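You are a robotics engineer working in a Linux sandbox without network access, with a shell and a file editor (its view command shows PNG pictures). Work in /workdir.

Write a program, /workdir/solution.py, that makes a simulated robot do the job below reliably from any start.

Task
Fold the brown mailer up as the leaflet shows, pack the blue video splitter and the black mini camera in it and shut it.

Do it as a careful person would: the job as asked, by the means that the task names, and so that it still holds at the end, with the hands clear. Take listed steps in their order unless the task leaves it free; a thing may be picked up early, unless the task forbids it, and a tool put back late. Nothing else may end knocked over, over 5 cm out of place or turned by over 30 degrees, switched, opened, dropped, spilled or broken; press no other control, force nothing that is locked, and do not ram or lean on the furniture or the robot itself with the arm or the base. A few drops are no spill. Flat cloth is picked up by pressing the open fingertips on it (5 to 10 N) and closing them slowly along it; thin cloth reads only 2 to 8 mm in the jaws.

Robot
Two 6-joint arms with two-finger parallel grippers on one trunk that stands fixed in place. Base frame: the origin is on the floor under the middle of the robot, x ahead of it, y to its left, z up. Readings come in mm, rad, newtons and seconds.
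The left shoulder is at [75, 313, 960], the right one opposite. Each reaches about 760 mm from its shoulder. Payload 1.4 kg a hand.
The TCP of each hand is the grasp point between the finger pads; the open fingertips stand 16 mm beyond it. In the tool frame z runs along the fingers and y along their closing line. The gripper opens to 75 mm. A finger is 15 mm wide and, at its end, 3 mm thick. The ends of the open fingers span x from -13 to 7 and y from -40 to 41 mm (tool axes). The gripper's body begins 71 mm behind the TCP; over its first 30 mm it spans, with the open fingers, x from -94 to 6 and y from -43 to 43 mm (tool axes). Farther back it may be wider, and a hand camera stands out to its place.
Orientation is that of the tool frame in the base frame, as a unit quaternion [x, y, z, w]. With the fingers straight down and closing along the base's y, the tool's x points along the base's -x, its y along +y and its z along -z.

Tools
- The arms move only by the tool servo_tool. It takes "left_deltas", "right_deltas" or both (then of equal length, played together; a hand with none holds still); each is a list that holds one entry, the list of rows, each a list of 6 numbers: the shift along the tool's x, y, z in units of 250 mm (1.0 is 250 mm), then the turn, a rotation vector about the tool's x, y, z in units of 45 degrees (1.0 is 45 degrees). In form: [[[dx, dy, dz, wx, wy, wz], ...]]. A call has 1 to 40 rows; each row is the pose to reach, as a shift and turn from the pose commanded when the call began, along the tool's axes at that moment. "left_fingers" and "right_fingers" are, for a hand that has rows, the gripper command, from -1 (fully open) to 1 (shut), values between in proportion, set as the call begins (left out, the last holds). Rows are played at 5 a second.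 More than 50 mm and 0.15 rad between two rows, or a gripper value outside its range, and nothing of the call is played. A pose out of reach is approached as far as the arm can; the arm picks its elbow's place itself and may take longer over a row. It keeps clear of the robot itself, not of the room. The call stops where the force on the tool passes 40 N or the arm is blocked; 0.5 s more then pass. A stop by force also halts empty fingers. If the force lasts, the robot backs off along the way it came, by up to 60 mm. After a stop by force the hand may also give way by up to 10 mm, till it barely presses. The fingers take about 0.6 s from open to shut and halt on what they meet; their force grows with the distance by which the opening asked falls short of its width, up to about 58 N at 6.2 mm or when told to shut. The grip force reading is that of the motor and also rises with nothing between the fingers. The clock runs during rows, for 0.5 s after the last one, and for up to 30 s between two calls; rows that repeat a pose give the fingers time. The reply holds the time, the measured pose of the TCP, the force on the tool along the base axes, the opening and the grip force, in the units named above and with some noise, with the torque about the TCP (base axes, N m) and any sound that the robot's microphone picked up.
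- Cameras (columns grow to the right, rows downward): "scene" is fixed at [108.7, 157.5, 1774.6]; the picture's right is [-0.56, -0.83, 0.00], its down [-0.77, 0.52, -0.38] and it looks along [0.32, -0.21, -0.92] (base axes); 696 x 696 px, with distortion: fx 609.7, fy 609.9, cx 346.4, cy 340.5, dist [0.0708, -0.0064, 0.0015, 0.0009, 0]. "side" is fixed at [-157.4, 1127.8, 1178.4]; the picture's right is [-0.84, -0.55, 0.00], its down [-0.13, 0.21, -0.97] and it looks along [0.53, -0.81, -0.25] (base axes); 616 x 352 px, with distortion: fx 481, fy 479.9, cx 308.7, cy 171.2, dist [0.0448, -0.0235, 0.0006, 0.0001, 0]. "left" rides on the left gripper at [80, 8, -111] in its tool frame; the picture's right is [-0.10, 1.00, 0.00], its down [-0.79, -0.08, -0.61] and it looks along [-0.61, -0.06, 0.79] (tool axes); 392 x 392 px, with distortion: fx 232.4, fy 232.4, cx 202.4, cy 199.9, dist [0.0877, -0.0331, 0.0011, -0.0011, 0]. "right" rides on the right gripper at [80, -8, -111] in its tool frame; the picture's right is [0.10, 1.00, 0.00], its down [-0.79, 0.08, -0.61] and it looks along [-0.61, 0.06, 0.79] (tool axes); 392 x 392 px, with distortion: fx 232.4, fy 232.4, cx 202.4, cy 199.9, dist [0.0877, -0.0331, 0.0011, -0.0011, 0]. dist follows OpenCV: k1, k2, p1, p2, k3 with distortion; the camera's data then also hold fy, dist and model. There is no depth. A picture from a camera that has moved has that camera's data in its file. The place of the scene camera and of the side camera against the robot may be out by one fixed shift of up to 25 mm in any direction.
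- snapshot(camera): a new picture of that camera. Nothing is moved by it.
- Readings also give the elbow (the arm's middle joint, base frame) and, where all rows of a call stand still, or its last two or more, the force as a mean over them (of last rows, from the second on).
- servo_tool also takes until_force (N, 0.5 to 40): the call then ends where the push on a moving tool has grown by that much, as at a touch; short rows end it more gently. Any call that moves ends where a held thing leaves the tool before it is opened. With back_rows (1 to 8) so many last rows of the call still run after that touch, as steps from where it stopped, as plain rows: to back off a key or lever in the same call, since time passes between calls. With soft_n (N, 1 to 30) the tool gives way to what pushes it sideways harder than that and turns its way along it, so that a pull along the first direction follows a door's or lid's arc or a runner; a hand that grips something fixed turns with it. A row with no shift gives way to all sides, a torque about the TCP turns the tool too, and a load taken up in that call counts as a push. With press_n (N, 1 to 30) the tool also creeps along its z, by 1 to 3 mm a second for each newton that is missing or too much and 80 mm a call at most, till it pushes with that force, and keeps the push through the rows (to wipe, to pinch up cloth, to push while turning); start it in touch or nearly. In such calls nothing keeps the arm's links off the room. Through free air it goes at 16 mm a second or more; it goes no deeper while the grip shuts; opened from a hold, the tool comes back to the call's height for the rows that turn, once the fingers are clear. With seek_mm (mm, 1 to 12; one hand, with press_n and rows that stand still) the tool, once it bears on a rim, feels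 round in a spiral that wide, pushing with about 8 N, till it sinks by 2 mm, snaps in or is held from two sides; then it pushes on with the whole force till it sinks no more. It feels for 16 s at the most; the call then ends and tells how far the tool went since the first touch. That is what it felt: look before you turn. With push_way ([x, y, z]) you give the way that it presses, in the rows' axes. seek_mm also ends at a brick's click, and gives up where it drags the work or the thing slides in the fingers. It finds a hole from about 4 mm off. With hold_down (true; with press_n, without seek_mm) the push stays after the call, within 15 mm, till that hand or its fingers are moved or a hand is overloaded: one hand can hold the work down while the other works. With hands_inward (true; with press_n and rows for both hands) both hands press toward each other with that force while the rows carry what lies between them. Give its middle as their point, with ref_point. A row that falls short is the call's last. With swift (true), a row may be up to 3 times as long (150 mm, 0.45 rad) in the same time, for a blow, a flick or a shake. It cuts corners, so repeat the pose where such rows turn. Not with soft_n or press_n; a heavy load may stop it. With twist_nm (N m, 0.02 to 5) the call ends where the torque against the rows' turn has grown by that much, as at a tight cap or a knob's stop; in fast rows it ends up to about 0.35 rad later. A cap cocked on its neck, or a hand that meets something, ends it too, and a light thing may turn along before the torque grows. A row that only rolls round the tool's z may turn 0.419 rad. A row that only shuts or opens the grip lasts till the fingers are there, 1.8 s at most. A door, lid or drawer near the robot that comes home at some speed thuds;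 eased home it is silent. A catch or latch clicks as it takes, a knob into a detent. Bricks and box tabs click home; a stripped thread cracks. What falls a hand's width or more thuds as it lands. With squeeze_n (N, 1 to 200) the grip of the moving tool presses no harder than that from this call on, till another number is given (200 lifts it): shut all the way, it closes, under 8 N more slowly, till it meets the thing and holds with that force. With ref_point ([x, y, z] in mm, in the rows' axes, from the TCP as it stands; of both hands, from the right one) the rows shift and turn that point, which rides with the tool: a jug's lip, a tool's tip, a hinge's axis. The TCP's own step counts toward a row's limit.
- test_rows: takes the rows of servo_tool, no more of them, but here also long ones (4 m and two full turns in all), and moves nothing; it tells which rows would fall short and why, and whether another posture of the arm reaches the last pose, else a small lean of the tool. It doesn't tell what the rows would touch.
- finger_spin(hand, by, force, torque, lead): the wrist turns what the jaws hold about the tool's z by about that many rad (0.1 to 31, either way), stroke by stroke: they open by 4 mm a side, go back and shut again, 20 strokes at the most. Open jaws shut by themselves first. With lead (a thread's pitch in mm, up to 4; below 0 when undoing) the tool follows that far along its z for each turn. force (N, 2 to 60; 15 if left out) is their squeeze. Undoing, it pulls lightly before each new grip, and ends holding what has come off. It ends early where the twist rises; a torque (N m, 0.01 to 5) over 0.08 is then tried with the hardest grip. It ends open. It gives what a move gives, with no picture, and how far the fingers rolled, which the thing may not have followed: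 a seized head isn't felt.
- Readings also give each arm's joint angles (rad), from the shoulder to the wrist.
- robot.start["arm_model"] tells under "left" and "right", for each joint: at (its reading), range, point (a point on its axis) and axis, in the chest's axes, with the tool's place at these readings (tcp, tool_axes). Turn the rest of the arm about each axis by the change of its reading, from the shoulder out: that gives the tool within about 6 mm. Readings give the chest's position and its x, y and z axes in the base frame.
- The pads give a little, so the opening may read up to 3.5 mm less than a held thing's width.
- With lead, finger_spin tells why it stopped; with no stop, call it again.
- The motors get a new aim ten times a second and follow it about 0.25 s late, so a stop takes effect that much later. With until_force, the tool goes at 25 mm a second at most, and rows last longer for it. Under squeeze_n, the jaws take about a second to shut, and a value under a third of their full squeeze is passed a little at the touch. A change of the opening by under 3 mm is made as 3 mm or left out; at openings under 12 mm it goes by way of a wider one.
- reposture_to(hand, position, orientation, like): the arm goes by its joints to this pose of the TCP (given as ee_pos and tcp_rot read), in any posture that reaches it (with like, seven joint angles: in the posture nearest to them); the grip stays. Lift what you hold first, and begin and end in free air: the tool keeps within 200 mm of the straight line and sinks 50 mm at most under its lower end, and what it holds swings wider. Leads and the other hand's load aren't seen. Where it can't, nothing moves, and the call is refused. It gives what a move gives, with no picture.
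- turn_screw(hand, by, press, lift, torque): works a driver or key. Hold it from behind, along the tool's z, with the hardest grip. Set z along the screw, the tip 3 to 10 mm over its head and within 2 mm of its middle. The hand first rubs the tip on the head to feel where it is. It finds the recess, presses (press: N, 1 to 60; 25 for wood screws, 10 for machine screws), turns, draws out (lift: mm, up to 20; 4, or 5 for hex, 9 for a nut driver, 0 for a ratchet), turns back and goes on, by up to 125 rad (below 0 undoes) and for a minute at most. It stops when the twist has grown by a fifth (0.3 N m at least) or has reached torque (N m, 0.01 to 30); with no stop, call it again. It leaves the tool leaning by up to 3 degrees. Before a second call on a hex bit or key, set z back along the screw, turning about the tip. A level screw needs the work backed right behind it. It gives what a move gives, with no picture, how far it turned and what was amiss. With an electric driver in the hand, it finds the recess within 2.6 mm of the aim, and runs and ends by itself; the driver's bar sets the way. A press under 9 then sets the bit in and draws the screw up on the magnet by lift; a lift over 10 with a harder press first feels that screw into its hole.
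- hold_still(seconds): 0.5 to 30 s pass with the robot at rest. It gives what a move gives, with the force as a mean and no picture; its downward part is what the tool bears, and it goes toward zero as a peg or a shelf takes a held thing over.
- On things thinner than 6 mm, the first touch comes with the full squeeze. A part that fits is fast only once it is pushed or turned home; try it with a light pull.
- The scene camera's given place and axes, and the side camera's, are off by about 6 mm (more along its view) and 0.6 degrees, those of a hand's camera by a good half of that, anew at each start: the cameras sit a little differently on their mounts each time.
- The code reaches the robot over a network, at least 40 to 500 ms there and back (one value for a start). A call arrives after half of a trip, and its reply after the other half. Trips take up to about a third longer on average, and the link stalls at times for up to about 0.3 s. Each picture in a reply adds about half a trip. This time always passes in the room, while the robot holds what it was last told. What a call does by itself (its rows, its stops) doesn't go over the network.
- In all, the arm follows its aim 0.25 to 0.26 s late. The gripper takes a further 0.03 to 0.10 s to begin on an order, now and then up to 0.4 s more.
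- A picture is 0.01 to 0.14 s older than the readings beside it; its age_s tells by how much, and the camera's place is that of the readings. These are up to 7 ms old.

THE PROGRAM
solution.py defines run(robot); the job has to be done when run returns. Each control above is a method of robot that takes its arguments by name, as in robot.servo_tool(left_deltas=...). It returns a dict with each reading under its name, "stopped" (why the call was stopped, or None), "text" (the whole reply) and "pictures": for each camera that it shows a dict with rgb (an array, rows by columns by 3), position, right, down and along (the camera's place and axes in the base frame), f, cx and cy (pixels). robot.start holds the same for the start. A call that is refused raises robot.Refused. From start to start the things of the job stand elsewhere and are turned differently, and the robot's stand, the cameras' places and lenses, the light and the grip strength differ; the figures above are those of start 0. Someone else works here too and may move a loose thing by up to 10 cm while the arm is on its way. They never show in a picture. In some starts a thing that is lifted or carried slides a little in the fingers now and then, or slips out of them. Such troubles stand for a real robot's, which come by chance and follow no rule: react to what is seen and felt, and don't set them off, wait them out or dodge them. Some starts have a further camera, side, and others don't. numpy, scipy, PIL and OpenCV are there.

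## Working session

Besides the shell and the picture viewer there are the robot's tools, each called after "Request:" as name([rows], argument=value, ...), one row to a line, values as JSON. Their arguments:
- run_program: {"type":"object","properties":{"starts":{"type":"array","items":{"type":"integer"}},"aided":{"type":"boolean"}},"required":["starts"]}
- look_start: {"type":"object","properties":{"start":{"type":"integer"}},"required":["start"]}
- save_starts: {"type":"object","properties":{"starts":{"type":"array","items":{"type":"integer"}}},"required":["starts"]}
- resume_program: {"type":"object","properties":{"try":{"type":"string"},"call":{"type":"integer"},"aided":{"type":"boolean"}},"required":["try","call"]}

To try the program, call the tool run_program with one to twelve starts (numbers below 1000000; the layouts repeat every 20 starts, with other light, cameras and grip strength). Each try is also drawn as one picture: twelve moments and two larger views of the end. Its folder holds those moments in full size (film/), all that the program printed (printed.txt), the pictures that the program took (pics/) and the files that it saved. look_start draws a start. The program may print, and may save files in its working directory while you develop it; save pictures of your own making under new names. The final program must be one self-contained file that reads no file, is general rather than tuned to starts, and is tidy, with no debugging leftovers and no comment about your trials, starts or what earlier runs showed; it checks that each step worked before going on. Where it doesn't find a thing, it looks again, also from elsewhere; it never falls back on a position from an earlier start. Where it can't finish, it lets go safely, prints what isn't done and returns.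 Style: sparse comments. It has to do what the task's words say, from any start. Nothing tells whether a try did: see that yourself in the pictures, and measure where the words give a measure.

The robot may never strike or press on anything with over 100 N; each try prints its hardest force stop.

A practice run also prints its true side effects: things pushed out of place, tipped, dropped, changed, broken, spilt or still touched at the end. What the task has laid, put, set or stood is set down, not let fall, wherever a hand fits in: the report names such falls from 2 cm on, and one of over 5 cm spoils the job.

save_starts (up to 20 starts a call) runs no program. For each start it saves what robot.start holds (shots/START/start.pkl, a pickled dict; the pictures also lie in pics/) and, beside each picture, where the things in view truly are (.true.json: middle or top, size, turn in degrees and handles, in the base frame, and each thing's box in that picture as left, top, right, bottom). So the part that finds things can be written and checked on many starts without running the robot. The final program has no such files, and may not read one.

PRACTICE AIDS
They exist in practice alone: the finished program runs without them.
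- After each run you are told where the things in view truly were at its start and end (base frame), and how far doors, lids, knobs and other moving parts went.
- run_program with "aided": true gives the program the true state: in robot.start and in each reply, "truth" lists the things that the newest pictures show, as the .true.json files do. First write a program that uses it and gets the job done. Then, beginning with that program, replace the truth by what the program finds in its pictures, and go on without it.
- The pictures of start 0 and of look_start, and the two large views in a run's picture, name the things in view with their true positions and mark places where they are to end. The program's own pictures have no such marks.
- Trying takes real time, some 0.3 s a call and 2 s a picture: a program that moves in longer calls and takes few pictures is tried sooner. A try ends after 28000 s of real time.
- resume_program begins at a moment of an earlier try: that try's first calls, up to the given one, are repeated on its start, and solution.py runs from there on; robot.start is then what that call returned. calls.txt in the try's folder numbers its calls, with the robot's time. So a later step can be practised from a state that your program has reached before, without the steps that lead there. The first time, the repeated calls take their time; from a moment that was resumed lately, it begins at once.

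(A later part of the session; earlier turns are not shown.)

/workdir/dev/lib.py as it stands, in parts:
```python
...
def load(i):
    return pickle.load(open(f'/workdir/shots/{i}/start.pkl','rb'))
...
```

```bash
cd /workdir/dev; cat dbg.py m4.py dry.py; cat p3_old.py
```

```text
import os,time,pickle,sys
np.set_printoptions(precision=0, suppress=True, linewidth=200)
def log(*a):
    with open('log.txt','a') as f: print(*a,file=f)
def startno():
    import re
    return int(re.search(r'start(\d+)',os.getcwd()).group(1))
def variant(): return startno()//20
REC=[]; T0=time.time(); JOB=[]; CALLS=[0]
def things(r):
    t=r.get('truth',[]); return t['things'] if isinstance(t,dict) else t
def angles(r):
    return ' '.join(sorted(f"{''.join(w[0] for w in t['name'].split()[2:])}={t['now']:.0f}" for t in things(r) if 'mailer' in t['name'] and 'now' in t and abs(t['now'])>2.5))+' '+' '.join(f"@{t['centre'][0]:.0f},{t['centre'][1]:.0f},{t['yaw']:.0f}"+(f" tilt {t['tilt']}" if t.get('tilt') else '') for t in things(r) if t['name']=='brown mailer')
def v3(a): return ','.join('%.0f'%x for x in a)
class Spy:
    def __init__(s,r): s.r=r; s.start=r.start; s.Refused=r.Refused
    def __getattr__(s,n):
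        f=getattr(s.r,n)
        def g(**k):
            r=f(**k); CALLS[0]+=1
            REC.append(dict(n=CALLS[0],call=n,args={a:b for a,b in k.items() if 'deltas' not in a},r={a:b for a,b in r.items() if a!='pictures'},wall=time.time()-T0,
                 frame=JOB[0].belief.frame() if JOB else None,belief=(JOB[0].belief.x.copy(),JOB[0].belief.P.copy(),dict(JOB[0].belief.mount)) if JOB and n=='snapshot' else None))
            if r.get('text'):
                extra=[l for l in r['text'].split('\n') if l and not l.startswith(('left_','right_','chest','time_s','left joints','right joints','stops so far','picture'))]
                if extra and n!='snapshot': log('   TEXT',[e[:150] for e in extra])
            return r
        return g
def where():
    f=sys._getframe(2)
    while f.f_code.co_name in('go','move','_m','wait','_w','<lambda>','<dictcomp>'): f=f.f_back
    return f.f_code.co_name[:10]+':'+str(f.f_lineno-f.f_code.co_firstlineno)
def line(b,hands):
    J=JOB[0]; o=[]
    for h in hands:
        A=b.arm[h]; T=J.belief.frame()[1]; o.append(f"{h[0].upper()} {v3(J.tip(h))} e{v3(T.T@(A.tip-A.aim[0]))} F{v3(T.T@A.force)} w{A.width:.0f}")
    return f"#{CALLS[0]} {b.reply['time_s']:.0f}s "+' | '.join(o)+' '+angles(b.reply)
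_move=Body.move
def _m(self,ways,jaws=None,**k):
    ok=_move(self,ways,jaws,**k)
    log(where(),line(self,[h for h in HANDS if h in ways or h in (jaws or {})]))
    return ok
Body.move=_m
_wait=Body.wait
def _w(self,s):
    _wait(self,s); log('wait',line(self,[]))
Body.wait=_w
def mark(job,name):
    st=dict(calls=CALLS[0],job={k:v for k,v in job.__dict__.items() if k not in('body','arm','last','belief')},belief=dict(job.belief.__dict__),arms={h:dict(a.__dict__) for h,a in job.arm.items()})
    pickle.dump(st,open(f'state_{name}.pkl','wb')); pickle.dump(REC,open('log.pkl','wb'))
    log('==',name,'call',CALLS[0],'wall %.0f'%(time.time()-T0))
def restore(job,path):
    st=pickle.load(open(path,'rb')); CALLS[0]=st['calls']; job.__dict__.update(st['job']); job.belief.__dict__.update(st['belief'])
    for h,a in st['arms'].items(): job.arm[h].__dict__.update(a)
def short(n): return ''.join(w[0] for w in n.split())
TRUE={'front wall':'front','back wall':'back','tuck flap':'flap','lid':'lid'}
for _h in HANDS: TRUE.update({_h+' front ear':_h+' front ear',_h+' back ear':_h+' back ear',_h+' lid wing':_h+' wing',_h+' outer wall':_h+' outer',_h+' wall top':_h+' top',_h+' inner wall':_h+' inner'})
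def true_folds(r): return {TRUE[t['name'][13:]]:t['now'] for t in things(r) if t['name'][13:] in TRUE and 'mailer' in t['name'] and 'now' in t}
KNOWN={}
def ang(j,key): return true_folds(j.body.reply).get(key,float('nan'))
CHEAT=[False]
_see=Worker.see
def _s(self,name,*a,**k):
    if 'dry' in os.getcwd(): return True
    if CHEAT[0]: self.belief.expect(true_folds(self.body.reply),1.5)
    x0=self.belief.x.copy(); ok=_see(self,name,*a,**k); view,name,q,fit=self.last; x=self.belief.x
    log('  see',name,'OK' if ok else 'BAD',len(fit[2]),len(fit[3]),'pose %.1f,%.1f,%.1f'%tuple(x[:3]),'moved %.1f,%.1f,%.1f'%tuple((x-x0)[:3]),' '.join('%s=%.0f'%(short(n),f) for n,f in zip(NAMES,x[FOLDS]) if abs(f)>2.5))
    im=np.clip(view.rgb,0,255).astype(np.uint8); e=view.edges(fit[0][FOLDS],*self.belief.relative(view,name,q,fit[0])); F=set(fit[2]); O=set(fit[3])
    for i,p in zip(e.number,e.pixels): cv2.circle(im,tuple(np.round(p).astype(int)),1,(0,255,0) if i in F else (255,0,0) if i in O else (0,0,255),-1)
    cv2.imwrite(f'fit{CALLS[0]:03d}_{name}.png',im[...,::-1])
    return ok
Worker.see=_s
def stages(robot,todo,resume=None):
    job=Job(Spy(robot)); JOB.append(job); names=[n for n,f in todo]; k=0
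    if resume and 'dry' not in os.getcwd():
        restore(job,f'/workdir/runs/{resume[0]}/state_{resume[1]}.pkl'); k=names.index(resume[1])
    try:
        for n,f in todo[k:]:
            mark(job,n); f(job)
    finally: mark(job,'end')
class Job(Worker): pass
def trial(j,h,key,hinge,way,length,O,force,down=2,gap=6,look=True,width=0):
    hinge=vec(*hinge); off=NONE
    edge=length+2.7
    if width:
        y=O[:,1]*np.sign(O[:,1]@way); off=-y*width/2; edge=length
    G=lambda rows,**k:j.go({h:[(r[0]+off,*r[1:]) for r in rows]},**k)
    T=lambda:j.tip(h)-off
    gp=lambda:'%.1f/%.1f'%((T()-hinge)@way-edge,T()[2])
    spot=hinge+way*(edge+gap); out=[]
    G([(spot+35*Z,O),(spot+10*Z,O,NONE,15)],jaws={h:width},rest=1)
    if look: j.see(h,3,1)
    G([(spot+2*Z,O,NONE,5),(spot,O,-down*Z,5)]); out.append('land '+gp()); hinge[2]=T()[2]
    for k in range(4):
        G([(hinge+way*(edge-2),O,-(3+k*1.5)*way-down*Z*(1-.2*k),3)]); out.append('s'+gp())
        if (T()-hinge)@way-edge<1: break
    reach=(T()-hinge)@way
    G([(hinge+way*(reach-4),O,-force*way-down*Z,3)]); out.append('load '+gp()+' F'+v3(j.belief.frame()[1].T@j.arm[h].force))
    base=hinge+way*(reach-4)
    G([(base+11*Z,O,-force*way+Z*1.5,5)]); out.append('up '+gp()+' ang %.0f'%ang(j,key))
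    with open('trials.txt','a') as f: print(h[0],key,'w',width,'N',force,'lean %.0f'%np.degrees(np.arcsin(-O[:,2]@way)),'|',*out,file=f)
    G([(T()+8*way,O),(spot+25*Z,O)])
def go(j):
    j.survey(); Vn=variant()%2
    if Vn==0:
      for h in('right','left'):
        o,s=OTHER[h],SIDE[h]
        front=j.lean(h,[(172*s,88,90),(65*s,88,90)],out=10,least=4); O=lambda out,f=front:stance(h,0,f,out)
        hold=stance(o,15,j.lean(o,[(-55*s,35,100)],15,12),12)
        j.go({h:j.up(h)+[((170*s,88,90),O(5))],o:j.press_way(o,-55*s,35,hold)},{h:0,o:0})
        T=lambda out,force,**k:trial(j,h,h+' back ear',(105*s,88,0),s*U,54,O(out),force,**k)
        T(5,7);T(5,4);T(12,5);T(20,5)
        if h=='right':
            T(10,5,width=50)
            O=lambda out:stance(h,0,5,out); j.go({h:j.up(h,40)+[((260*s,0,40),O(5))]},{h:0})
            T=lambda out,force,**k:trial(j,h,h+' inner',(183*s,0,0),s*U,66.5,O(out),force,**k)
            T(5,7);T(5,5)
    else:
      for h in('left','right'):
        o,s=OTHER[h],SIDE[h]; hold=stance(o,60,0,25)
        j.go({h:j.up(h)+[((140*s,-60,100),stance(h,60,4,15)),((60*s,-135,90),stance(h,90,4,15))],o:j.up(o)+[((-140*s,-30,110),stance(o,60,0,25))]*2+j.press_way(o,-55*s,35,hold,22)[1:]},{h:0,o:0})
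        T=lambda front,force,out=15,**k:trial(j,h,'front',(60*s,-59,0),-V,68,stance(h,90,front,out),force,gap=4,**k)
        T(5,8);T(5,6);T(12,6);T(12,9);T(20,7)
        if h=='left': T(10,7,width=50)
def run(robot): stages(robot,[('all',go)])
import sys,os,pickle,numpy as np,json,copy
sys.path.insert(0,'/workdir/dev')
from lib import load,truth
src=open('/workdir/solution.py').read(); G={}
exec(src,G); Rot=G['Rot']; ik=G['ik']; fk=G['fk']
PART=['fing','body','cam','wrist','fore','rail']; RAD=np.array([12,45,28,66,45,22.]); SS=np.linspace(0,1,9)[:,None]
def segs(h,p,R):
    pts=fk(h,ik(h,p+R[:,2]*16,R)[0])[2]; T=lambda *a:p+R@np.array(a,float)
    return np.array([a+(b-a)*SS for a,b in[(T(0,0,8),T(-35,0,-70)),(T(-44,0,-110),T(-44,0,-166)),(T(85,0,-111),T(30,0,-115)),(pts[4],pts[3]),(pts[3],pts[2]),(T(-30,50,-88),T(-30,-50,-88))]])
def gap(l,r):
    d=np.linalg.norm(segs('left',*l)[:,:,None,None]-segs('right',*r)[None,None],axis=-1).min((1,3))-RAD[:,None]-RAD
    i,j=np.unravel_index(d.argmin(),d.shape); return d.min(),PART[i],PART[j]
def _see(self,name,*a,**k):
    if name=='scene' and not hasattr(self,'seen'):
        m=[t for t in self.body.robot.start['truth'] if t['name']=='brown mailer'][0]; self.belief.x[:3]=(*m['centre'][:2],m['yaw']); self.seen=1
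    return True
G['Worker'].see=_see; G['Belief'].gauge=lambda *a:True
class Fake:
    Refused=Exception
    def __init__(s,i):
        s.start=load(i%20); s.tr=list(truth(i%20).values()); s.start['truth']=s.tr; s.n=0; s.t=0
        s.P={h:(np.array(s.start[h+'_ee_pos']),Rot.from_quat(s.start[h+'_tcp_rot']).as_matrix()) for h in('left','right')}
    def rep(s):
        r=dict(s.start); r["text"]=""; r["stopped"]=None; r['time_s']=round(s.t,1)
        J=G['JOB'][0]
        for h,a in J.arm.items(): p,R=fk(h,a.q_aim)[:2]; r[h+'_ee_pos']=list(p-R[:,2]*16); r[h+'_tcp_rot']=list(Rot.from_matrix(R).as_quat())
        return r
    def servo_tool(s,**k):
        s.n+=1; f=sys._getframe(1)
        while f.f_code.co_name in('g','move','_m','go','<lambda>'): f=f.f_back
        tag=f.f_code.co_name+':'+str(f.f_lineno-f.f_code.co_firstlineno)
        seq={h:[s.P[h]] for h in s.P}
        for h in('left','right'):
            if h+'_deltas' in k:
                p0,R0=s.P[h]; worst=(9,None); plat=999
                for i,row in enumerate(k[h+'_deltas'][0]):
                    p=p0+R0@np.array(row[:3])*250; R=R0@Rot.from_rotvec(np.array(row[3:])*np.pi/4).as_matrix()
                    q,m=ik(h,p+R[:,2]*16,R)
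                    if m<worst[0]: worst=(m,i,np.round(q,2),np.round(p))
                    s.P[h]=(p,R); seq[h].append((p,R))
                    pts=p+np.array([(100,0,-100),(100,0,-130),(6,43,-71),(6,-43,-71),(-94,43,-71),(-94,-43,-71),(6,43,-101),(6,-43,-101)])@R.T
                    plat=min(plat,np.hypot(np.maximum(pts[:,0]-163,0),np.maximum(pts[:,2]-855,0)).min())
                if worst[0]<.03: print('  ',tag,h,'margin %.2f'%worst[0],'row',*map(lambda a:np.round(a,2).tolist(),worst[1:]))
                if plat<15: print('  ',tag,h,'platform %.0f'%plat)
                n=len(k[h+'_deltas'][0])
        g=min((gap(seq['left'][min(i,len(seq['left'])-1)],seq['right'][min(i,len(seq['right'])-1)])+(i,) for i in range(1,n+1)))
        if g[0]<8: print('  ',tag,'arms %.0f'%g[0],*g[1:],'of',n)
        s.t+=n*.2+.8
        return s.rep()
    def snapshot(s,camera): return s.rep()|{'pictures':{camera:s.start['pictures'][camera]}}
    def hold_still(s,seconds): s.t+=seconds; return s.rep()
for i in map(int,sys.argv[1:]):
    d=f'/tmp/dry_start{i}'; os.makedirs(d,exist_ok=True); os.chdir(d); open('log.txt','w'); G['JOB'].clear()
    f=Fake(i); G['run'](f); print('start',i,'time',round(f.t),'calls',f.n)


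# ---------------------------------------------------------------- the job

U, V, Z = np.eye(3)
SIDE = {'left': -1, 'right': 1}
OTHER = {'left': 'right', 'right': 'left'}


def stance(h, yaw=0, front=0, out=0):
    """Hand orientation in the mailer's frame: camera turned outward, hand leaning to the front and outward."""
    s = SIDE[h]
    return ry(s * out) @ rx(front) @ rz(s * yaw - 90) @ np.diag([1., -1, -1])


def spoke(way, angle):
    return way * np.cos(np.radians(angle)) + Z * np.sin(np.radians(angle))


class Job:
    def __init__(self, robot):
        self.robot, self.body = robot, Body(robot)
        self.arm = self.body.arm
        self.origin, self.turn = np.zeros(3), np.eye(3)

    def world(self, p, O, f=(0, 0, 0), *own):
        return (self.origin + self.turn @ np.array(p, float), self.turn @ O, self.turn @ np.array(f, float), *own)

    def tip(self, h):
        return self.turn.T @ (self.arm[h].tip - self.origin)

    def aim(self, h):
        p, R, _ = self.arm[h].aim
        return self.turn.T @ (p - self.origin), self.turn.T @ R

    def go(self, ways, jaws=None, **options):
        return self.body.move({h: [self.world(*w) for w in way] for h, way in ways.items()}, jaws, **options)

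    def lean(self, h, points, yaw=0, out=0, least=0):
        """The least lean to the front at which the hand reaches all these points."""
        margin = lambda front: min(ik(h, *self.world(p, stance(h, yaw, front, out))[:2])[1] for p in points)
        leans = range(least, 56, 4)
        return next((a for a in leans if margin(a) > .12), max(leans, key=margin))

    def up(self, h, z=100):
        p, O = self.aim(h)
        return [((p[0], p[1], max(z, p[2])), O)]

    def press_way(self, h, u, v, O, force=18, z=100):
        return self.up(h, z) + [((u, v, z), O), ((u, v, 15), O), ((u, v, 3), O, -force * Z, 8)]

    def lift_edge(self, h, hinge, way, length, O, force=7, gap=7, upto=70):
        """Lands beside a flat panel, leans on its edge and raises it by friction."""
        hinge = vec(*hinge)
        spot = hinge + way * (length + gap)
        self.go({h: [(spot + 12 * Z, O)]})
        self.go({h: [(spot - 1.5 * Z, O, -2 * Z, 6)]})
        hinge[2] = self.tip(h)[2]
        self.go({h: [(hinge + way * (length - 2), O, -3 * way - 2.5 * Z, 3)]})
        reach = (self.tip(h) - hinge) @ way
        self.go({h: [(hinge + way * (reach + 1), O, -4 * way - 2.5 * Z, 4), (hinge + way * (reach - 2), O, -force * way - 2 * Z, 3)]})
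        reach = (self.tip(h) - hinge) @ way
        row = lambda a: (hinge + spoke(way, a) * (reach - 2), O,
                         -force * spoke(way, a) + spoke(way, a + 90) * min(force / 4.5, a / 10))
        self.go({h: [row(a) for a in (3, 8, 14, 20)]}, step=8)
        held = np.linalg.norm(self.tip(h) - hinge) > reach - 14
        if held:
            self.go({h: [row(a) for a in np.linspace(28, upto, 6)]}, step=12)
        end = self.tip(h)
        self.go({h: [(end + 3 * Z, O), (end + 14 * Z + 8 * way, O), (hinge + way * (length + 12) + Z * length * .85, O)]}, step=20)
        return held

    def crease_back_ear(self, h):
        s, o = SIDE[h], OTHER[h]
        hinge, way = vec(105 * s, 88, 0), s * U
        front = self.lean(h, [(172 * s, 88, 90), (65 * s, 88, 90)], out=10, least=4)
        O = lambda out: stance(h, 0, front, out)
        hold = stance(o, 15, self.lean(o, [(-55 * s, 35, 100)], 15, 12), 12)
        self.go({h: self.up(h) + [((170 * s, 88, 90), O(5))], o: self.press_way(o, -55 * s, 35, hold)}, {h: 0, o: 0})
        self.lift_edge(h, hinge, way, 57, O(5))
        P = lambda a, out=20, r=36: (hinge + r * spoke(way, a), O(out))
        self.go({h: [((170 * s, 88, 10), O(20)), P(15, r=50), P(40, r=42), P(70), P(100), P(130, 10), P(155, 5),
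                     ((66 * s, 88, 7), O(5), -4 * Z)]}, step=20, rest=6)
        self.go({h: [P(150, 5), P(120, 10), P(95, 10, 45), ((115 * s, 88, 90), O(10))]}, step=25)

    def ear_pose(self, h, wall, front):
        """The hand on a back ear, with the back wall at this angle."""
        O = stance(h, 0, front)
        return vec(105 * SIDE[h], 59, 1.5) + 52 * spoke(V, 46 + wall) + 10 * O[:, 2], O

    def take_ear(self, h, wall, front, also=None):
        p, O = self.ear_pose(h, wall, front)
        self.go({h: self.up(h) + [(p - 65 * O[:, 2], O), (p, O)], **(also or {})}, {h: 45})
        self.go({h: [(p, O)]}, {h: 0}, squeeze_n=12, rest=4)

    def square_up(self):
        front = self.lean('right', [(105, 95, 90)], least=0)
        hold = stance('left', 0, self.lean('left', [(-35, 5, 100)], out=5, least=8), 5)
        self.take_ear('right', 0, front, {'left': self.press_way('left', -35, 5, hold, 20)})
        pull = lambda a, f: (*self.ear_pose('right', a, front + a / 5), f * spoke(V, 136 + a))
        self.go({'right': [pull(a, 6) for a in (12, 25, 40, 55, 70)]}, step=12, rest=4)
        self.go({'right': [pull(55, 0), pull(38, -1)]}, step=12)
        self.locate()
        self.take_ear('left', 38, self.lean('left', [(-105, 65, 110)], least=8))
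        ends = {h: self.aim(h) for h in HANDS}
        yaw = np.degrees(np.arctan2(self.turn[1, 0], self.turn[0, 0]))
        start, goal = self.origin.copy(), vec(max(self.origin[0], 385), self.origin[1] + 10, 740)
        ways = {h: [] for h in HANDS}
        for k in np.linspace(.25, 1, 4):
            self.origin, self.turn = start + (goal - start) * k, rz(yaw + (-90 - yaw) * k)
            for h in HANDS:
                ways[h].append(self.world(*ends[h]))
        self.body.move(ways, step=15, turn=.06, rest=2)
        self.go({}, {h: 45 for h in HANDS}, rest=2)
        self.go({h: [(ends[h][0] - 60 * ends[h][1][:, 2], ends[h][1])] for h in HANDS})

    def front_wall(self):
        h, o = 'left', 'right'
        O = lambda front: stance(h, 90, front, 5)
        hold = stance(o, 60, 5, 12)
        self.go({h: self.up(h, 110) + [((-110, -60, 110), O(0)), ((-35, -135, 60), O(4))],
                 o: self.up(o, 110) + [((105, 10, 110), hold)] * 3 + [((40, 25, 100), hold), ((40, 25, 15), hold), ((40, 25, 3), hold, -20 * Z, 8)]},
                {h: 0, o: 0}, squeeze_n=200)
        self.lift_edge(h, (-35, -59, 0), -V, 71, O(4), force=10, gap=self.gap)
        hinge = vec(-75, -59, 0)
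        hold = stance(o, 60, 5, 18)
        self.go({h: [((-75, -142, 50), O(8))], o: [((40, 25, 20), hold), ((60, 25, 20), hold), ((60, 25, 3), hold, -18 * Z, 8)]})
        P = lambda a, front=10, out=10, r=52: (hinge + r * spoke(-V, a), stance(h, 90, front, out), 3 * spoke(-V, a + 90))
        self.go({h: [((-75, -138, 10), O(8)), P(20, r=62), P(45, r=56), P(70), P(100, 15), P(130, 15, 15)]}, step=20)
        self.go({h: [P(130, 15, 15)] * 4 + [P(150, 10, 15), ((-75, -8, 8), stance(h, 90, 5, 15), -7 * Z)],
                 o: [((60, 25, 40), hold), ((110, -10, 130), hold), ((170, -20, 130), hold)]}, step=25)
        self.body.wait(6)
        self.go({h: [P(150, 10)[:2], P(120)[:2], P(95)[:2], P(80, r=62)[:2], ((-75, -80, 110), O(10))]}, step=25)

    def front_ear(self, h):
        s, o = SIDE[h], OTHER[h]
        hold = stance(o, 90, 0, 18)
        grip = vec(-70 * s, -59, 36)
        hinge = vec(105 * s, -59, 38)
        O = stance(h, 15, 0, 10)
        P = lambda a, r=40: (hinge + r * vec(s * np.cos(np.radians(a)), np.sin(np.radians(a)), 0), O)
        self.go({o: self.up(o, 110) + [(grip + (0, 5, 74), hold), (grip + 4 * V, hold)],
                 h: self.up(h, 110) + [(P(-45, 50)[0] + 72 * Z, O)]}, {o: 60, h: 0})
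        self.go({o: [(grip, hold)]}, {o: 0}, rest=3)
        self.go({o: [(grip, hold, -10 * Z)], h: [P(-45, 50)]})
        self.go({h: [P(a) for a in (-15, 15, 45, 75, 105, 135, 155)] + [((66 * s, -52, 38), stance(h, 0, 0, 10), -3 * V)]}, step=20, rest=6)
        self.go({h: [P(150), P(120), P(95, 45), (P(90, 45)[0] + 72 * Z, O)]}, step=25)
        self.go({o: [(grip, hold)]}, {o: 50}, rest=1)
        self.go({o: [(grip + 74 * Z, hold)]})

    def hold_back_wall(self):
        front = self.lean('right', [(105, 65, 110)], least=10)
        hold = stance('left', 0, 22, 3)
        self.take_ear('right', 38, front, {'left': self.press_way('left', -35, -8, hold, 20, 110)})
        self.go({'right': [(*self.ear_pose('right', a, f), 5 * spoke(V, 136 + a)) for a, f in ((50, 20), (65, 30), (80, 38), (92, 40))]}, step=12)
        self.go({'right': [(*self.ear_pose('right', 92, 40), -14 * Z)]}, {'right': 0}, squeeze_n=200, rest=2)

    def side_wall(self, h):
        s = SIDE[h]
        v, way = -15, s * U
        O = lambda out, front=18: stance(h, 0, front, out)
        self.go({h: self.up(h, 110) + [((200 * s, v - 10, 110), O(5)), ((260 * s, v, 50), O(5, 10))]}, {h: 0})
        self.lift_edge(h, (180 * s, v, 0), way, 72.5, O(5, 10), upto=68)
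        foot, top = vec(108 * s, v, 0), vec(105 * s, v, 68)
        P = lambda a, r, out=20: (foot + r * spoke(way, a), O(out))
        self.go({h: [((262 * s, v, 10), O(20)), P(6, 135), P(14, 118), P(30, 110), P(50, 108), P(70, 108, 15), P(90, 108, 5)]}, step=20)
        self.go({h: [(vec(128 * s, v, 104), O(0))]}, {h: 75}, rest=1)
        lead = lambda b, width, r=40: (top + r * spoke(-way, 90 - b) + way * (width / 2 + 1), O(0))
        self.go({h: [lead(b, 75) for b in (45, 65, 85)]}, step=15)
        self.go({h: [lead(b, 75) for b in (100, 112)]}, step=15)
        self.go({h: [lead(128, 50)]}, {h: 50}, step=8)
        self.go({h: [lead(150, 28)]}, {h: 28}, step=8)
        self.go({h: [((105 * s, v, 28), O(0))]}, {h: 0}, rest=3)
```

View /workdir/v/leaf.png

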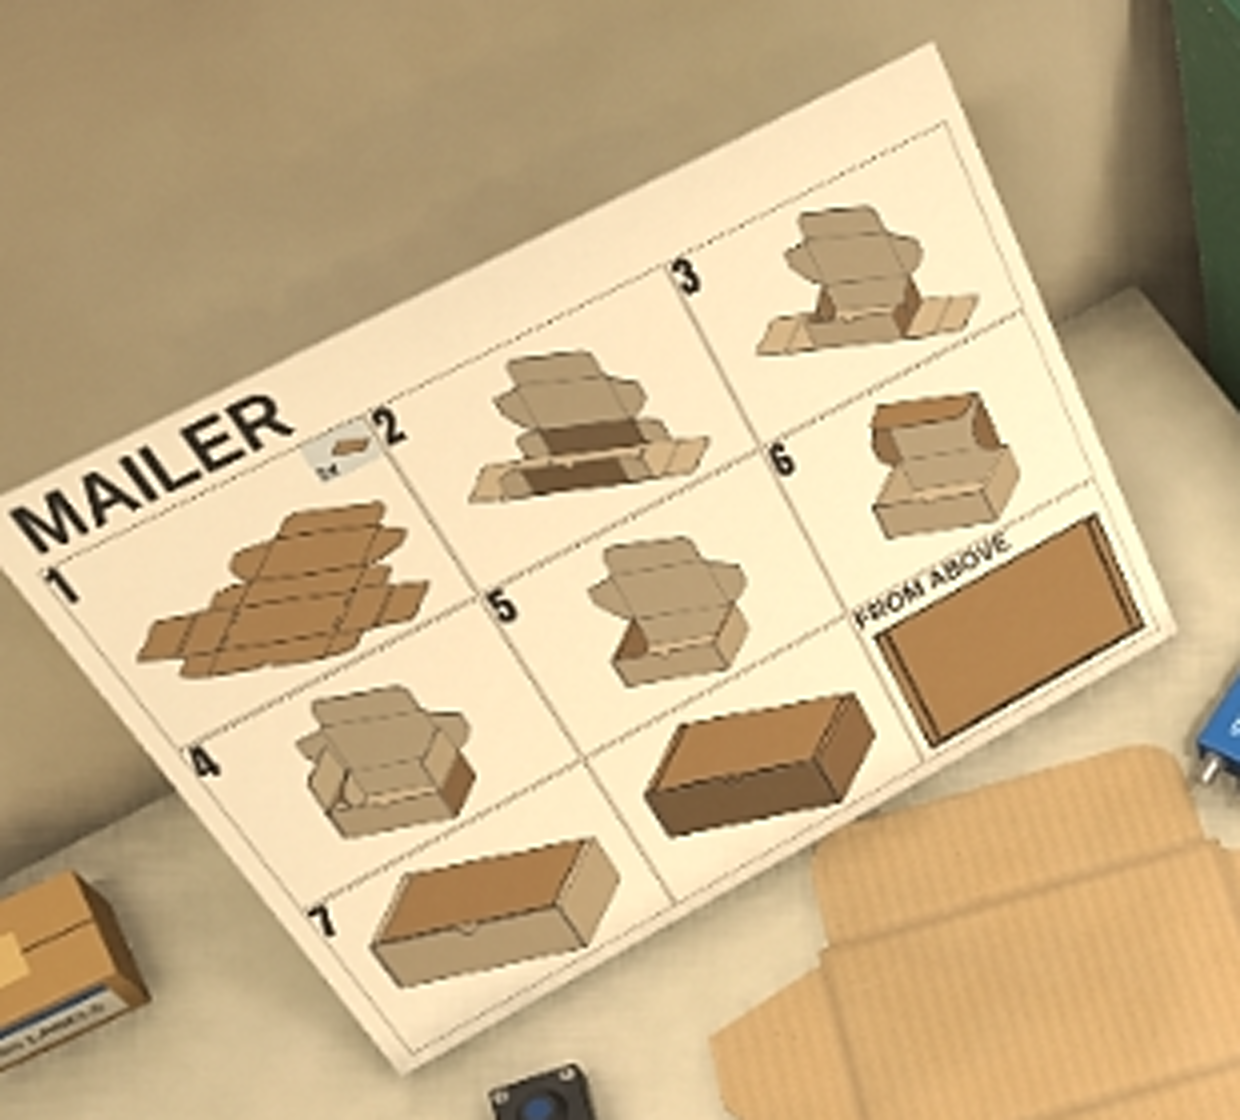

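View /workdir/start0/pics/000_scene.png

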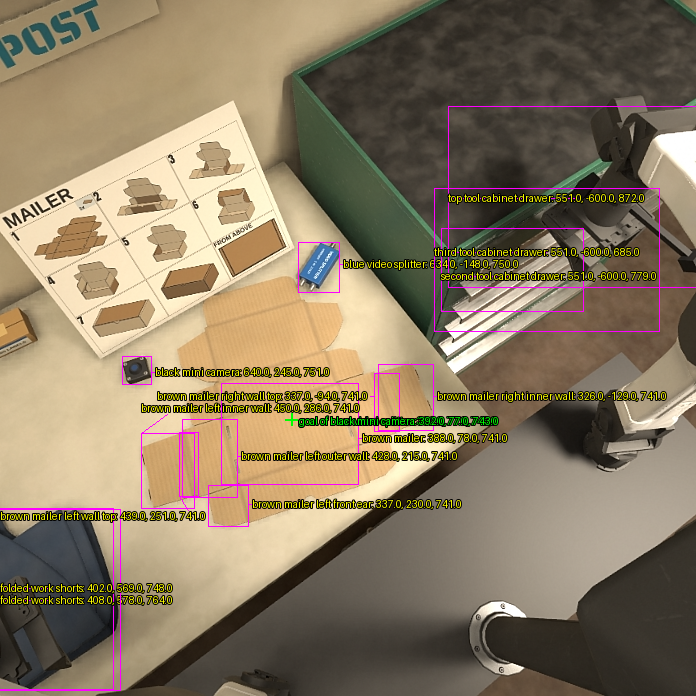

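```bash
cd /workdir; cat show.sh; cat dev/lib.py dev/vt.py dev/t6.py; python3 dev/t6.py; python3 -c "
import json;d=json.load(open('shots/0/pics/000_scene.true.json')) if __import__('os').path.exists('shots/0/pics/000_scene.true.json') else None
print(json.dumps(d)[:5000])"; ls shots/0 shots/0/pics; ls runs
```

```text
cd /workdir; date; N=$(ls runs | tail -1 | cut -d_ -f1); for R in $(ls -d runs/${N}_*); do echo "== $R"; cut -c1-${1:-200} $R/log.txt; done
import numpy as np, cv2, pickle, json, glob, os
def load(i):
    return pickle.load(open(f'/workdir/shots/{i}/start.pkl','rb'))
def truth(i):
    out={}
    for f in sorted(glob.glob(f'/workdir/shots/{i}/pics/*.true.json')):
        for t in json.load(open(f))['things']: out.setdefault(t['name'],t)
    return out
def project(c,P):
    P=np.asarray(P,float); d=P-np.asarray(c['position'])
    z=d@np.asarray(c['along']); x=d@np.asarray(c['right'])/z; y=d@np.asarray(c['down'])/z
    k1,k2,p1,p2,k3=c.get('dist',[0]*5); r2=x*x+y*y
    s=1+k1*r2+k2*r2*r2+k3*r2**3
    xd=x*s+2*p1*x*y+p2*(r2+2*x*x); yd=y*s+p1*(r2+2*y*y)+2*p2*x*y
    return np.stack([c['f']*xd+c['cx'],c.get('fy',c['f'])*yd+c['cy']],-1)
def rect(c,o,u,v,ur,vr,s=2):
    U,V=np.meshgrid(np.arange(ur[0],ur[1],np.sign(ur[1]-ur[0])/s),np.arange(vr[0],vr[1],np.sign(vr[1]-vr[0])/s))
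    P=np.asarray(o)+U[...,None]*np.asarray(u)+V[...,None]*np.asarray(v)
    p=project(c,P).astype(np.float32)
    return cv2.remap(c['rgb'],p[...,0],p[...,1],cv2.INTER_CUBIC)
def save(n,im): cv2.imwrite(n,im[...,::-1] if im.ndim==3 else im)
def loadpic(f):
    c=json.load(open(f.replace('.png','.json'))); c['rgb']=cv2.imread(f)[...,::-1].copy(); return c
def ray(c,px):
    K=np.array([[c['f'],0,c['cx']],[0,c.get('fy',c['f']),c['cy']],[0,0,1]])
    n=cv2.undistortPoints(np.array(px,float).reshape(-1,1,2),K,np.array(c.get('dist',[0]*5),float)).reshape(-1,2)
    d=n[:,:1]*np.array(c['right'])+n[:,1:]*np.array(c['down'])+np.array(c['along'])
    return d/np.linalg.norm(d,axis=1)[:,None]
def tri(obs):
    A=np.zeros((3,3));b=np.zeros(3)
    for c,px in obs:
        d=ray(c,px)[0]; M=np.eye(3)-np.outer(d,d); A+=M;b+=M@np.array(c['position'])
    return np.linalg.solve(A,b)
import sys,glob,pickle,os,json,time
sys.path.insert(0,'/workdir/dev')
exec(''.join(open('/workdir/dev/'+f).read() for f in('p0_head.py','p1_arm.py','p2_eye.py')))
from lib import loadpic,save
np.set_printoptions(precision=1,suppress=True,linewidth=200)
def draw(B,v,cam,q,found=None,opened=None,s=1,x=None):
    x=B.x if x is None else x
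    im=cv2.resize(np.clip(v.rgb,0,255).astype(np.uint8),None,fx=s,fy=s,interpolation=cv2.INTER_CUBIC)
    e=v.edges(x[FOLDS],*B.relative(v,cam,q,x)); F=set([] if found is None else found); O=set(e.number if opened is None else opened)
    for i,p in zip(e.number,e.pixels):
        cv2.circle(im,tuple(np.round((p+.5)*s-.5).astype(int)),2 if s>1.5 else 1,(0,255,0) if i in F else (255,0,0) if i in O else (0,0,255),-1)
    return im
def motor(cam,r):
    if cam not in HANDS: return None
    R=Rot.from_quat(r[cam+'_tcp_rot']).as_matrix(); return ik(cam,np.array(r[cam+'_ee_pos'])+R@TIP,R)[0]
def sheet(name,ims,n):
    ims=ims+[ims[0]*0]*(-len(ims)%n)
    save(name,np.vstack([np.hstack(ims[i:i+n]) for i in range(0,len(ims),n)]))
def things(r):
    t=r.get('truth',[]); return t['things'] if isinstance(t,dict) else t
def shots(run):
    REC=pickle.load(open(run+'/log.pkl','rb')); out=[]
    files=sorted(f for f in glob.glob(run+'/pics/*.png') if not os.path.basename(f).startswith('000'))
    snaps=[i for i,e in enumerate(REC) if e['call']=='snapshot']
    for f,i in zip(files,snaps):
        cam=REC[i]['args']['camera']; assert cam in f
        out.append((f,cam,REC[i],[e for e in REC[:i] if e['call']!='snapshot'][-1]))
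    return out
exec(open('/workdir/dev/vt.py').read())
from lib import load,truth,tri
def poly(t):
    R=rz(t['yaw'])[:2,:2]; a,b=t['size'][0]/2,t['size'][1]/2
    return np.array([R@(x,y)+t['centre'][:2] for x,y in[(-a,-b),(a,-b),(a,b),(-a,b)]])
def dist(P,p): return -cv2.pointPolygonTest(P.astype(np.float32),tuple(map(float,p)),True)
for i in range(20):
    T=truth(i); m=T['brown mailer']; o=np.array(m['centre'][:2]); R=rz(m['yaw'])[:2,:2]
    d=T.get('top tool cabinet drawer'); sh=T.get('folded work shorts'); sp=T['blue video splitter']; c=T['black mini camera']
    print(i,'box',o,m['yaw'],'drawer',d and d['handles'][0][:2],'shorts',sh and sh['centre'][:2],'split',sp['centre'][:2],sp['yaw'],'cam',c['centre'][:2],
      'clearR',[round(dist(poly(sp),o+R@(168,v))) for v in(72,88,104)],'clearL',[round(dist(poly(c),o+R@(-168,v))) for v in(72,88,104)],'side' in load(i)['pictures'])
0 box [388.  78.] -107.0 drawer [388.0, -600.0] shorts [408.0, 578.0] split [634.0, -148.0] 117.0 cam [640.0, 245.0] clearR [181, 166, 151] clearL [111, 96, 82] True
1 box [391.  34.] -120.0 drawer None shorts [408.0, 478.0] split [596.0, -238.0] -26.0 cam [642.0, 243.0] clearR [187, 171, 155] clearL [122, 120, 119] True
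2 box [278. 110.] -84.0 drawer None shorts [358.0, 578.0] split [457.0, -160.0] -155.0 cam [500.0, 337.0] clearR [116, 111, 106] clearL [148, 133, 117] True
3 box [355.  16.] -100.0 drawer [388.0, -650.0] shorts [408.0, 528.0] split [595.0, -207.0] -154.0 cam [574.0, 293.0] clearR [147, 131, 115] clearL [149, 140, 131] True
4 box [441.  12.] -61.0 drawer None shorts [458.0, 528.0] split [674.0, -166.0] 27.0 cam [668.0, 292.0] clearR [77, 78, 78] clearL [244, 228, 212] True
5 box [359.  89.] -111.0 drawer [388.0, -650.0] shorts None split [594.0, -208.0] 28.0 cam [640.0, 243.0] clearR [207, 192, 176] clearL [129, 116, 104] True
6 box [325.  32.] -86.0 drawer [338.0, -700.0] shorts [358.0, 478.0] split [462.0, -241.0] 16.0 cam [497.0, 252.0] clearR [99, 96, 92] clearL [98, 82, 67] True
7 box [297.  14.] -108.0 drawer [338.0, -650.0] shorts [358.0, 528.0] split [528.0, -193.0] 146.0 cam [570.0, 252.0] clearR [156, 140, 125] clearL [156, 145, 137] True
8 box [315.  52.] -102.0 drawer [338.0, -650.0] shorts [358.0, 528.0] split [575.0, -218.0] 172.0 cam [561.0, 218.0] clearR [182, 166, 150] clearL [113, 98, 84] True
9 box [308. -63.] -76.0 drawer [338.0, -750.0] shorts None split [556.0, -280.0] -16.0 cam [437.0, 182.0] clearR [96, 83, 72] clearL [96, 82, 68] True
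10 box [321.  24.] -92.0 drawer [338.0, -600.0] shorts [358.0, 578.0] split [498.0, -166.0] -2.0 cam [539.0, 335.0] clearR [55, 39, 23] clearL [179, 168, 157] True
11 box [290. -87.] -80.0 drawer None shorts [358.0, 428.0] split [498.0, -282.0] -8.0 cam [403.0, 159.0] clearR [56, 42, 30] clearL [73, 59, 46] True
12 box [329.  77.] -100.0 drawer [338.0, -600.0] shorts [358.0, 578.0] split [557.0, -145.0] 21.0 cam [498.0, 303.0] clearR [133, 117, 102] clearL [72, 64, 60] True
13 box [376.   4.] -97.0 drawer [388.0, -750.0] shorts [408.0, 428.0] split [643.0, -294.0] -82.0 cam [660.0, 191.0] clearR [199, 183, 168] clearL [174, 159, 144] True
14 box [342.   9.] -75.0 drawer None shorts [408.0, 578.0] split [620.0, -124.0] 54.0 cam [486.0, 288.0] clearR [116, 102, 88] clearL [133, 119, 105] True
15 box [331. 102.] -71.0 drawer [338.0, -650.0] shorts [358.0, 528.0] split [534.0, -201.0] -43.0 cam [622.0, 301.0] clearR [125, 124, 126] clearL [251, 236, 221] True
16 box [378.  26.] -106.0 drawer [438.0, -650.0] shorts [458.0, 528.0] split [544.0, -216.0] -139.0 cam [607.0, 178.0] clearR [118, 104, 91] clearL [94, 79, 63] True
17 box [376.   7.] -82.0 drawer [388.0, -650.0] shorts None split [632.0, -157.0] -105.0 cam [455.0, 233.0] clearR [136, 121, 106] clearL [31, 26, 25] True
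18 box [365.   9.] -107.0 drawer [388.0, -700.0] shorts [408.0, 478.0] split [589.0, -233.0] -14.0 cam [626.0, 153.0] clearR [156, 140, 124] clearL [115, 100, 85] True
19 box [388.  49.] -106.0 drawer [388.0, -650.0] shorts [408.0, 528.0] split [599.0, -200.0] 143.0 cam [556.0, 269.0] clearR [139, 124, 108] clearL [67, 62, 62] True
{"time_s": 0.0, "things": [{"name": "brown mailer", "centre": [388.0, 78.0, 741.0], "size": [216.0, 118.0, 3.0], "yaw": -107.0, "tilt": 0, "foot_top_z": [740.0, 743.0], "box": [221, 383, 358, 484]}, {"name": "blue video splitter", "centre": [634.0, -148.0, 750.0], "size": [113.0, 44.0, 20.0], "yaw": 117.0, "tilt": 0, "foot_top_z": [740.0, 760.0], "box": [298, 242, 339, 292]}, {"name": "brown mailer inside", "top": [392.0, 77.0, 743.0], "size": [172.0, 91.0], "yaw": -107.0}, {"name": "black mini camera", "centre": [640.0, 245.0, 751.0], "size": [40.0, 40.0, 22.0], "yaw": -14.0, "tilt": 0, "foot_top_z": [740.0, 762.0], "box": [122, 356, 151, 384]}, {"name": "folded work shorts", "centre": [408.0, 578.0, 764.0], "size": [317.0, 278.0, 16.0], "yaw": -89.0, "tilt": 0, "foot_top_z": [753.0, 774.0], "box": [-17, 508, 113, 689]}, {"name": "folded work shorts", "centre": [402.0, 569.0, 748.0], "size": [317.0, 278.0, 16.0], "yaw": -91.0, "tilt": 0, "foot_top_z": [737.0, 758.0], "box": [-17, 509, 120, 690]}, {"name": "top tool cabinet drawer", "centre": [551.0, -600.0, 872.0], "handles": [[388.0, -600.0, 912.0]], "moves": "slides", "axis": [-1.0, 0.0, 0.0], "now": 0.0, "shut_open": [0.0, 375.0], "box": [448, 106, 706, 287]}, {"name": "second tool cabinet drawer", "centre": [551.0, -600.0, 779.0], "handles": [[388.0, -600.0, 819.0]], "moves": "slides", "axis": [-1.0, 0.0, 0.0], "now": 0.0, "shut_open": [0.0, 375.0], "box": [441, 228, 583, 311]}, {"name":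 "brown mailer left front ear", "centre": [337.0, 230.0, 741.0], "handles": [[347.0, 249.0, 741.0]], "moves": "turns", "axis": [0.96, -0.28, 0.0], "pivot": [328.0, 206.0, 741.0], "now": -0.0, "shut_open": [90.0, 0.0], "box": [208, 485, 248, 526]}, {"name": "brown mailer left inner wall", "centre": [450.0, 286.0, 741.0], "handles": [[457.0, 311.0, 741.0]], "moves": "turns", "axis": [0.96, -0.28, 0.0], "pivot": [440.0, 254.0, 741.0], "now": 0.0, "shut_open": [90.0, 0.0], "box": [141, 433, 194, 508]}, {"name": "brown mailer right inner wall", "centre": [326.0, -129.0, 741.0], "handles": [[319.0, -154.0, 741.0]], "moves": "turns", "axis": [-0.96, 0.28, 0.0], "pivot": [336.0, -97.0, 741.0], "now": 0.0, "shut_open": [90.0, 0.0], "box": [378, 364, 433, 430]}, {"name": "brown mailer left wall top", "centre": [439.0, 251.0, 741.0], "moves": "turns", "axis": [0.96, -0.28, 0.0], "pivot": [438.0, 247.0, 741.0], "now": 0.0, "shut_open": [90.0, 0.0], "box": [179, 432, 198, 496]}, {"name": "brown mailer left outer wall", "centre": [428.0, 215.0, 741.0], "moves": "turns", "axis": [0.96, -0.28, 0.0], "pivot": [419.0, 182.0, 741.0], "now": -0.0, "shut_open": [90.0, 0.0], "box": [182, 419, 237, 497]}, {"name": "brown mailer right wall top", "centre": [337.0, -94.0, 741.0], "moves": "turns", "axis": [-0.96, 0.28, 0.0], "pivot": [338.0, -91.0, 741.0], "now": 0.0, "shut_open": [90.0, 0.0], "box": [374, 373, 399, 431]}, {"name": "third tool cabinet drawer", "centre": [551.0, -600.0, 685.0], "handles": [[388.0, -600.0, 725.0]], "moves": "slides", "axis": [-1.0, 0.0, 0.0], "now": 0.0, "shut_open": [0.0, 375.0], "box": [434, 188, 659, 331]}]}
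shots/0:
pics
start.pkl

shots/0/pics:
000_left.json
000_left.png
000_left.true.json
000_right.json
000_right.png
000_right.true.json
000_scene.json
000_scene.png
000_scene.true.json
000_side.json
000_side.png
000_side.true.json
002_start0
003_start0
004_start0
004_start20
004_start40
004_start60
005_start0
005_start20
005_start40
005_start60
006_start0
006_start20
006_start40
007_start0
007_start20
007_start40
008_start0
008_start20
008_start40
008_start60
009_start0
009_start20
009_start3
010_start0
010_start20
010_start40
010_start60
011_start0
011_start17
011_start4
012_start0
012_start37
```

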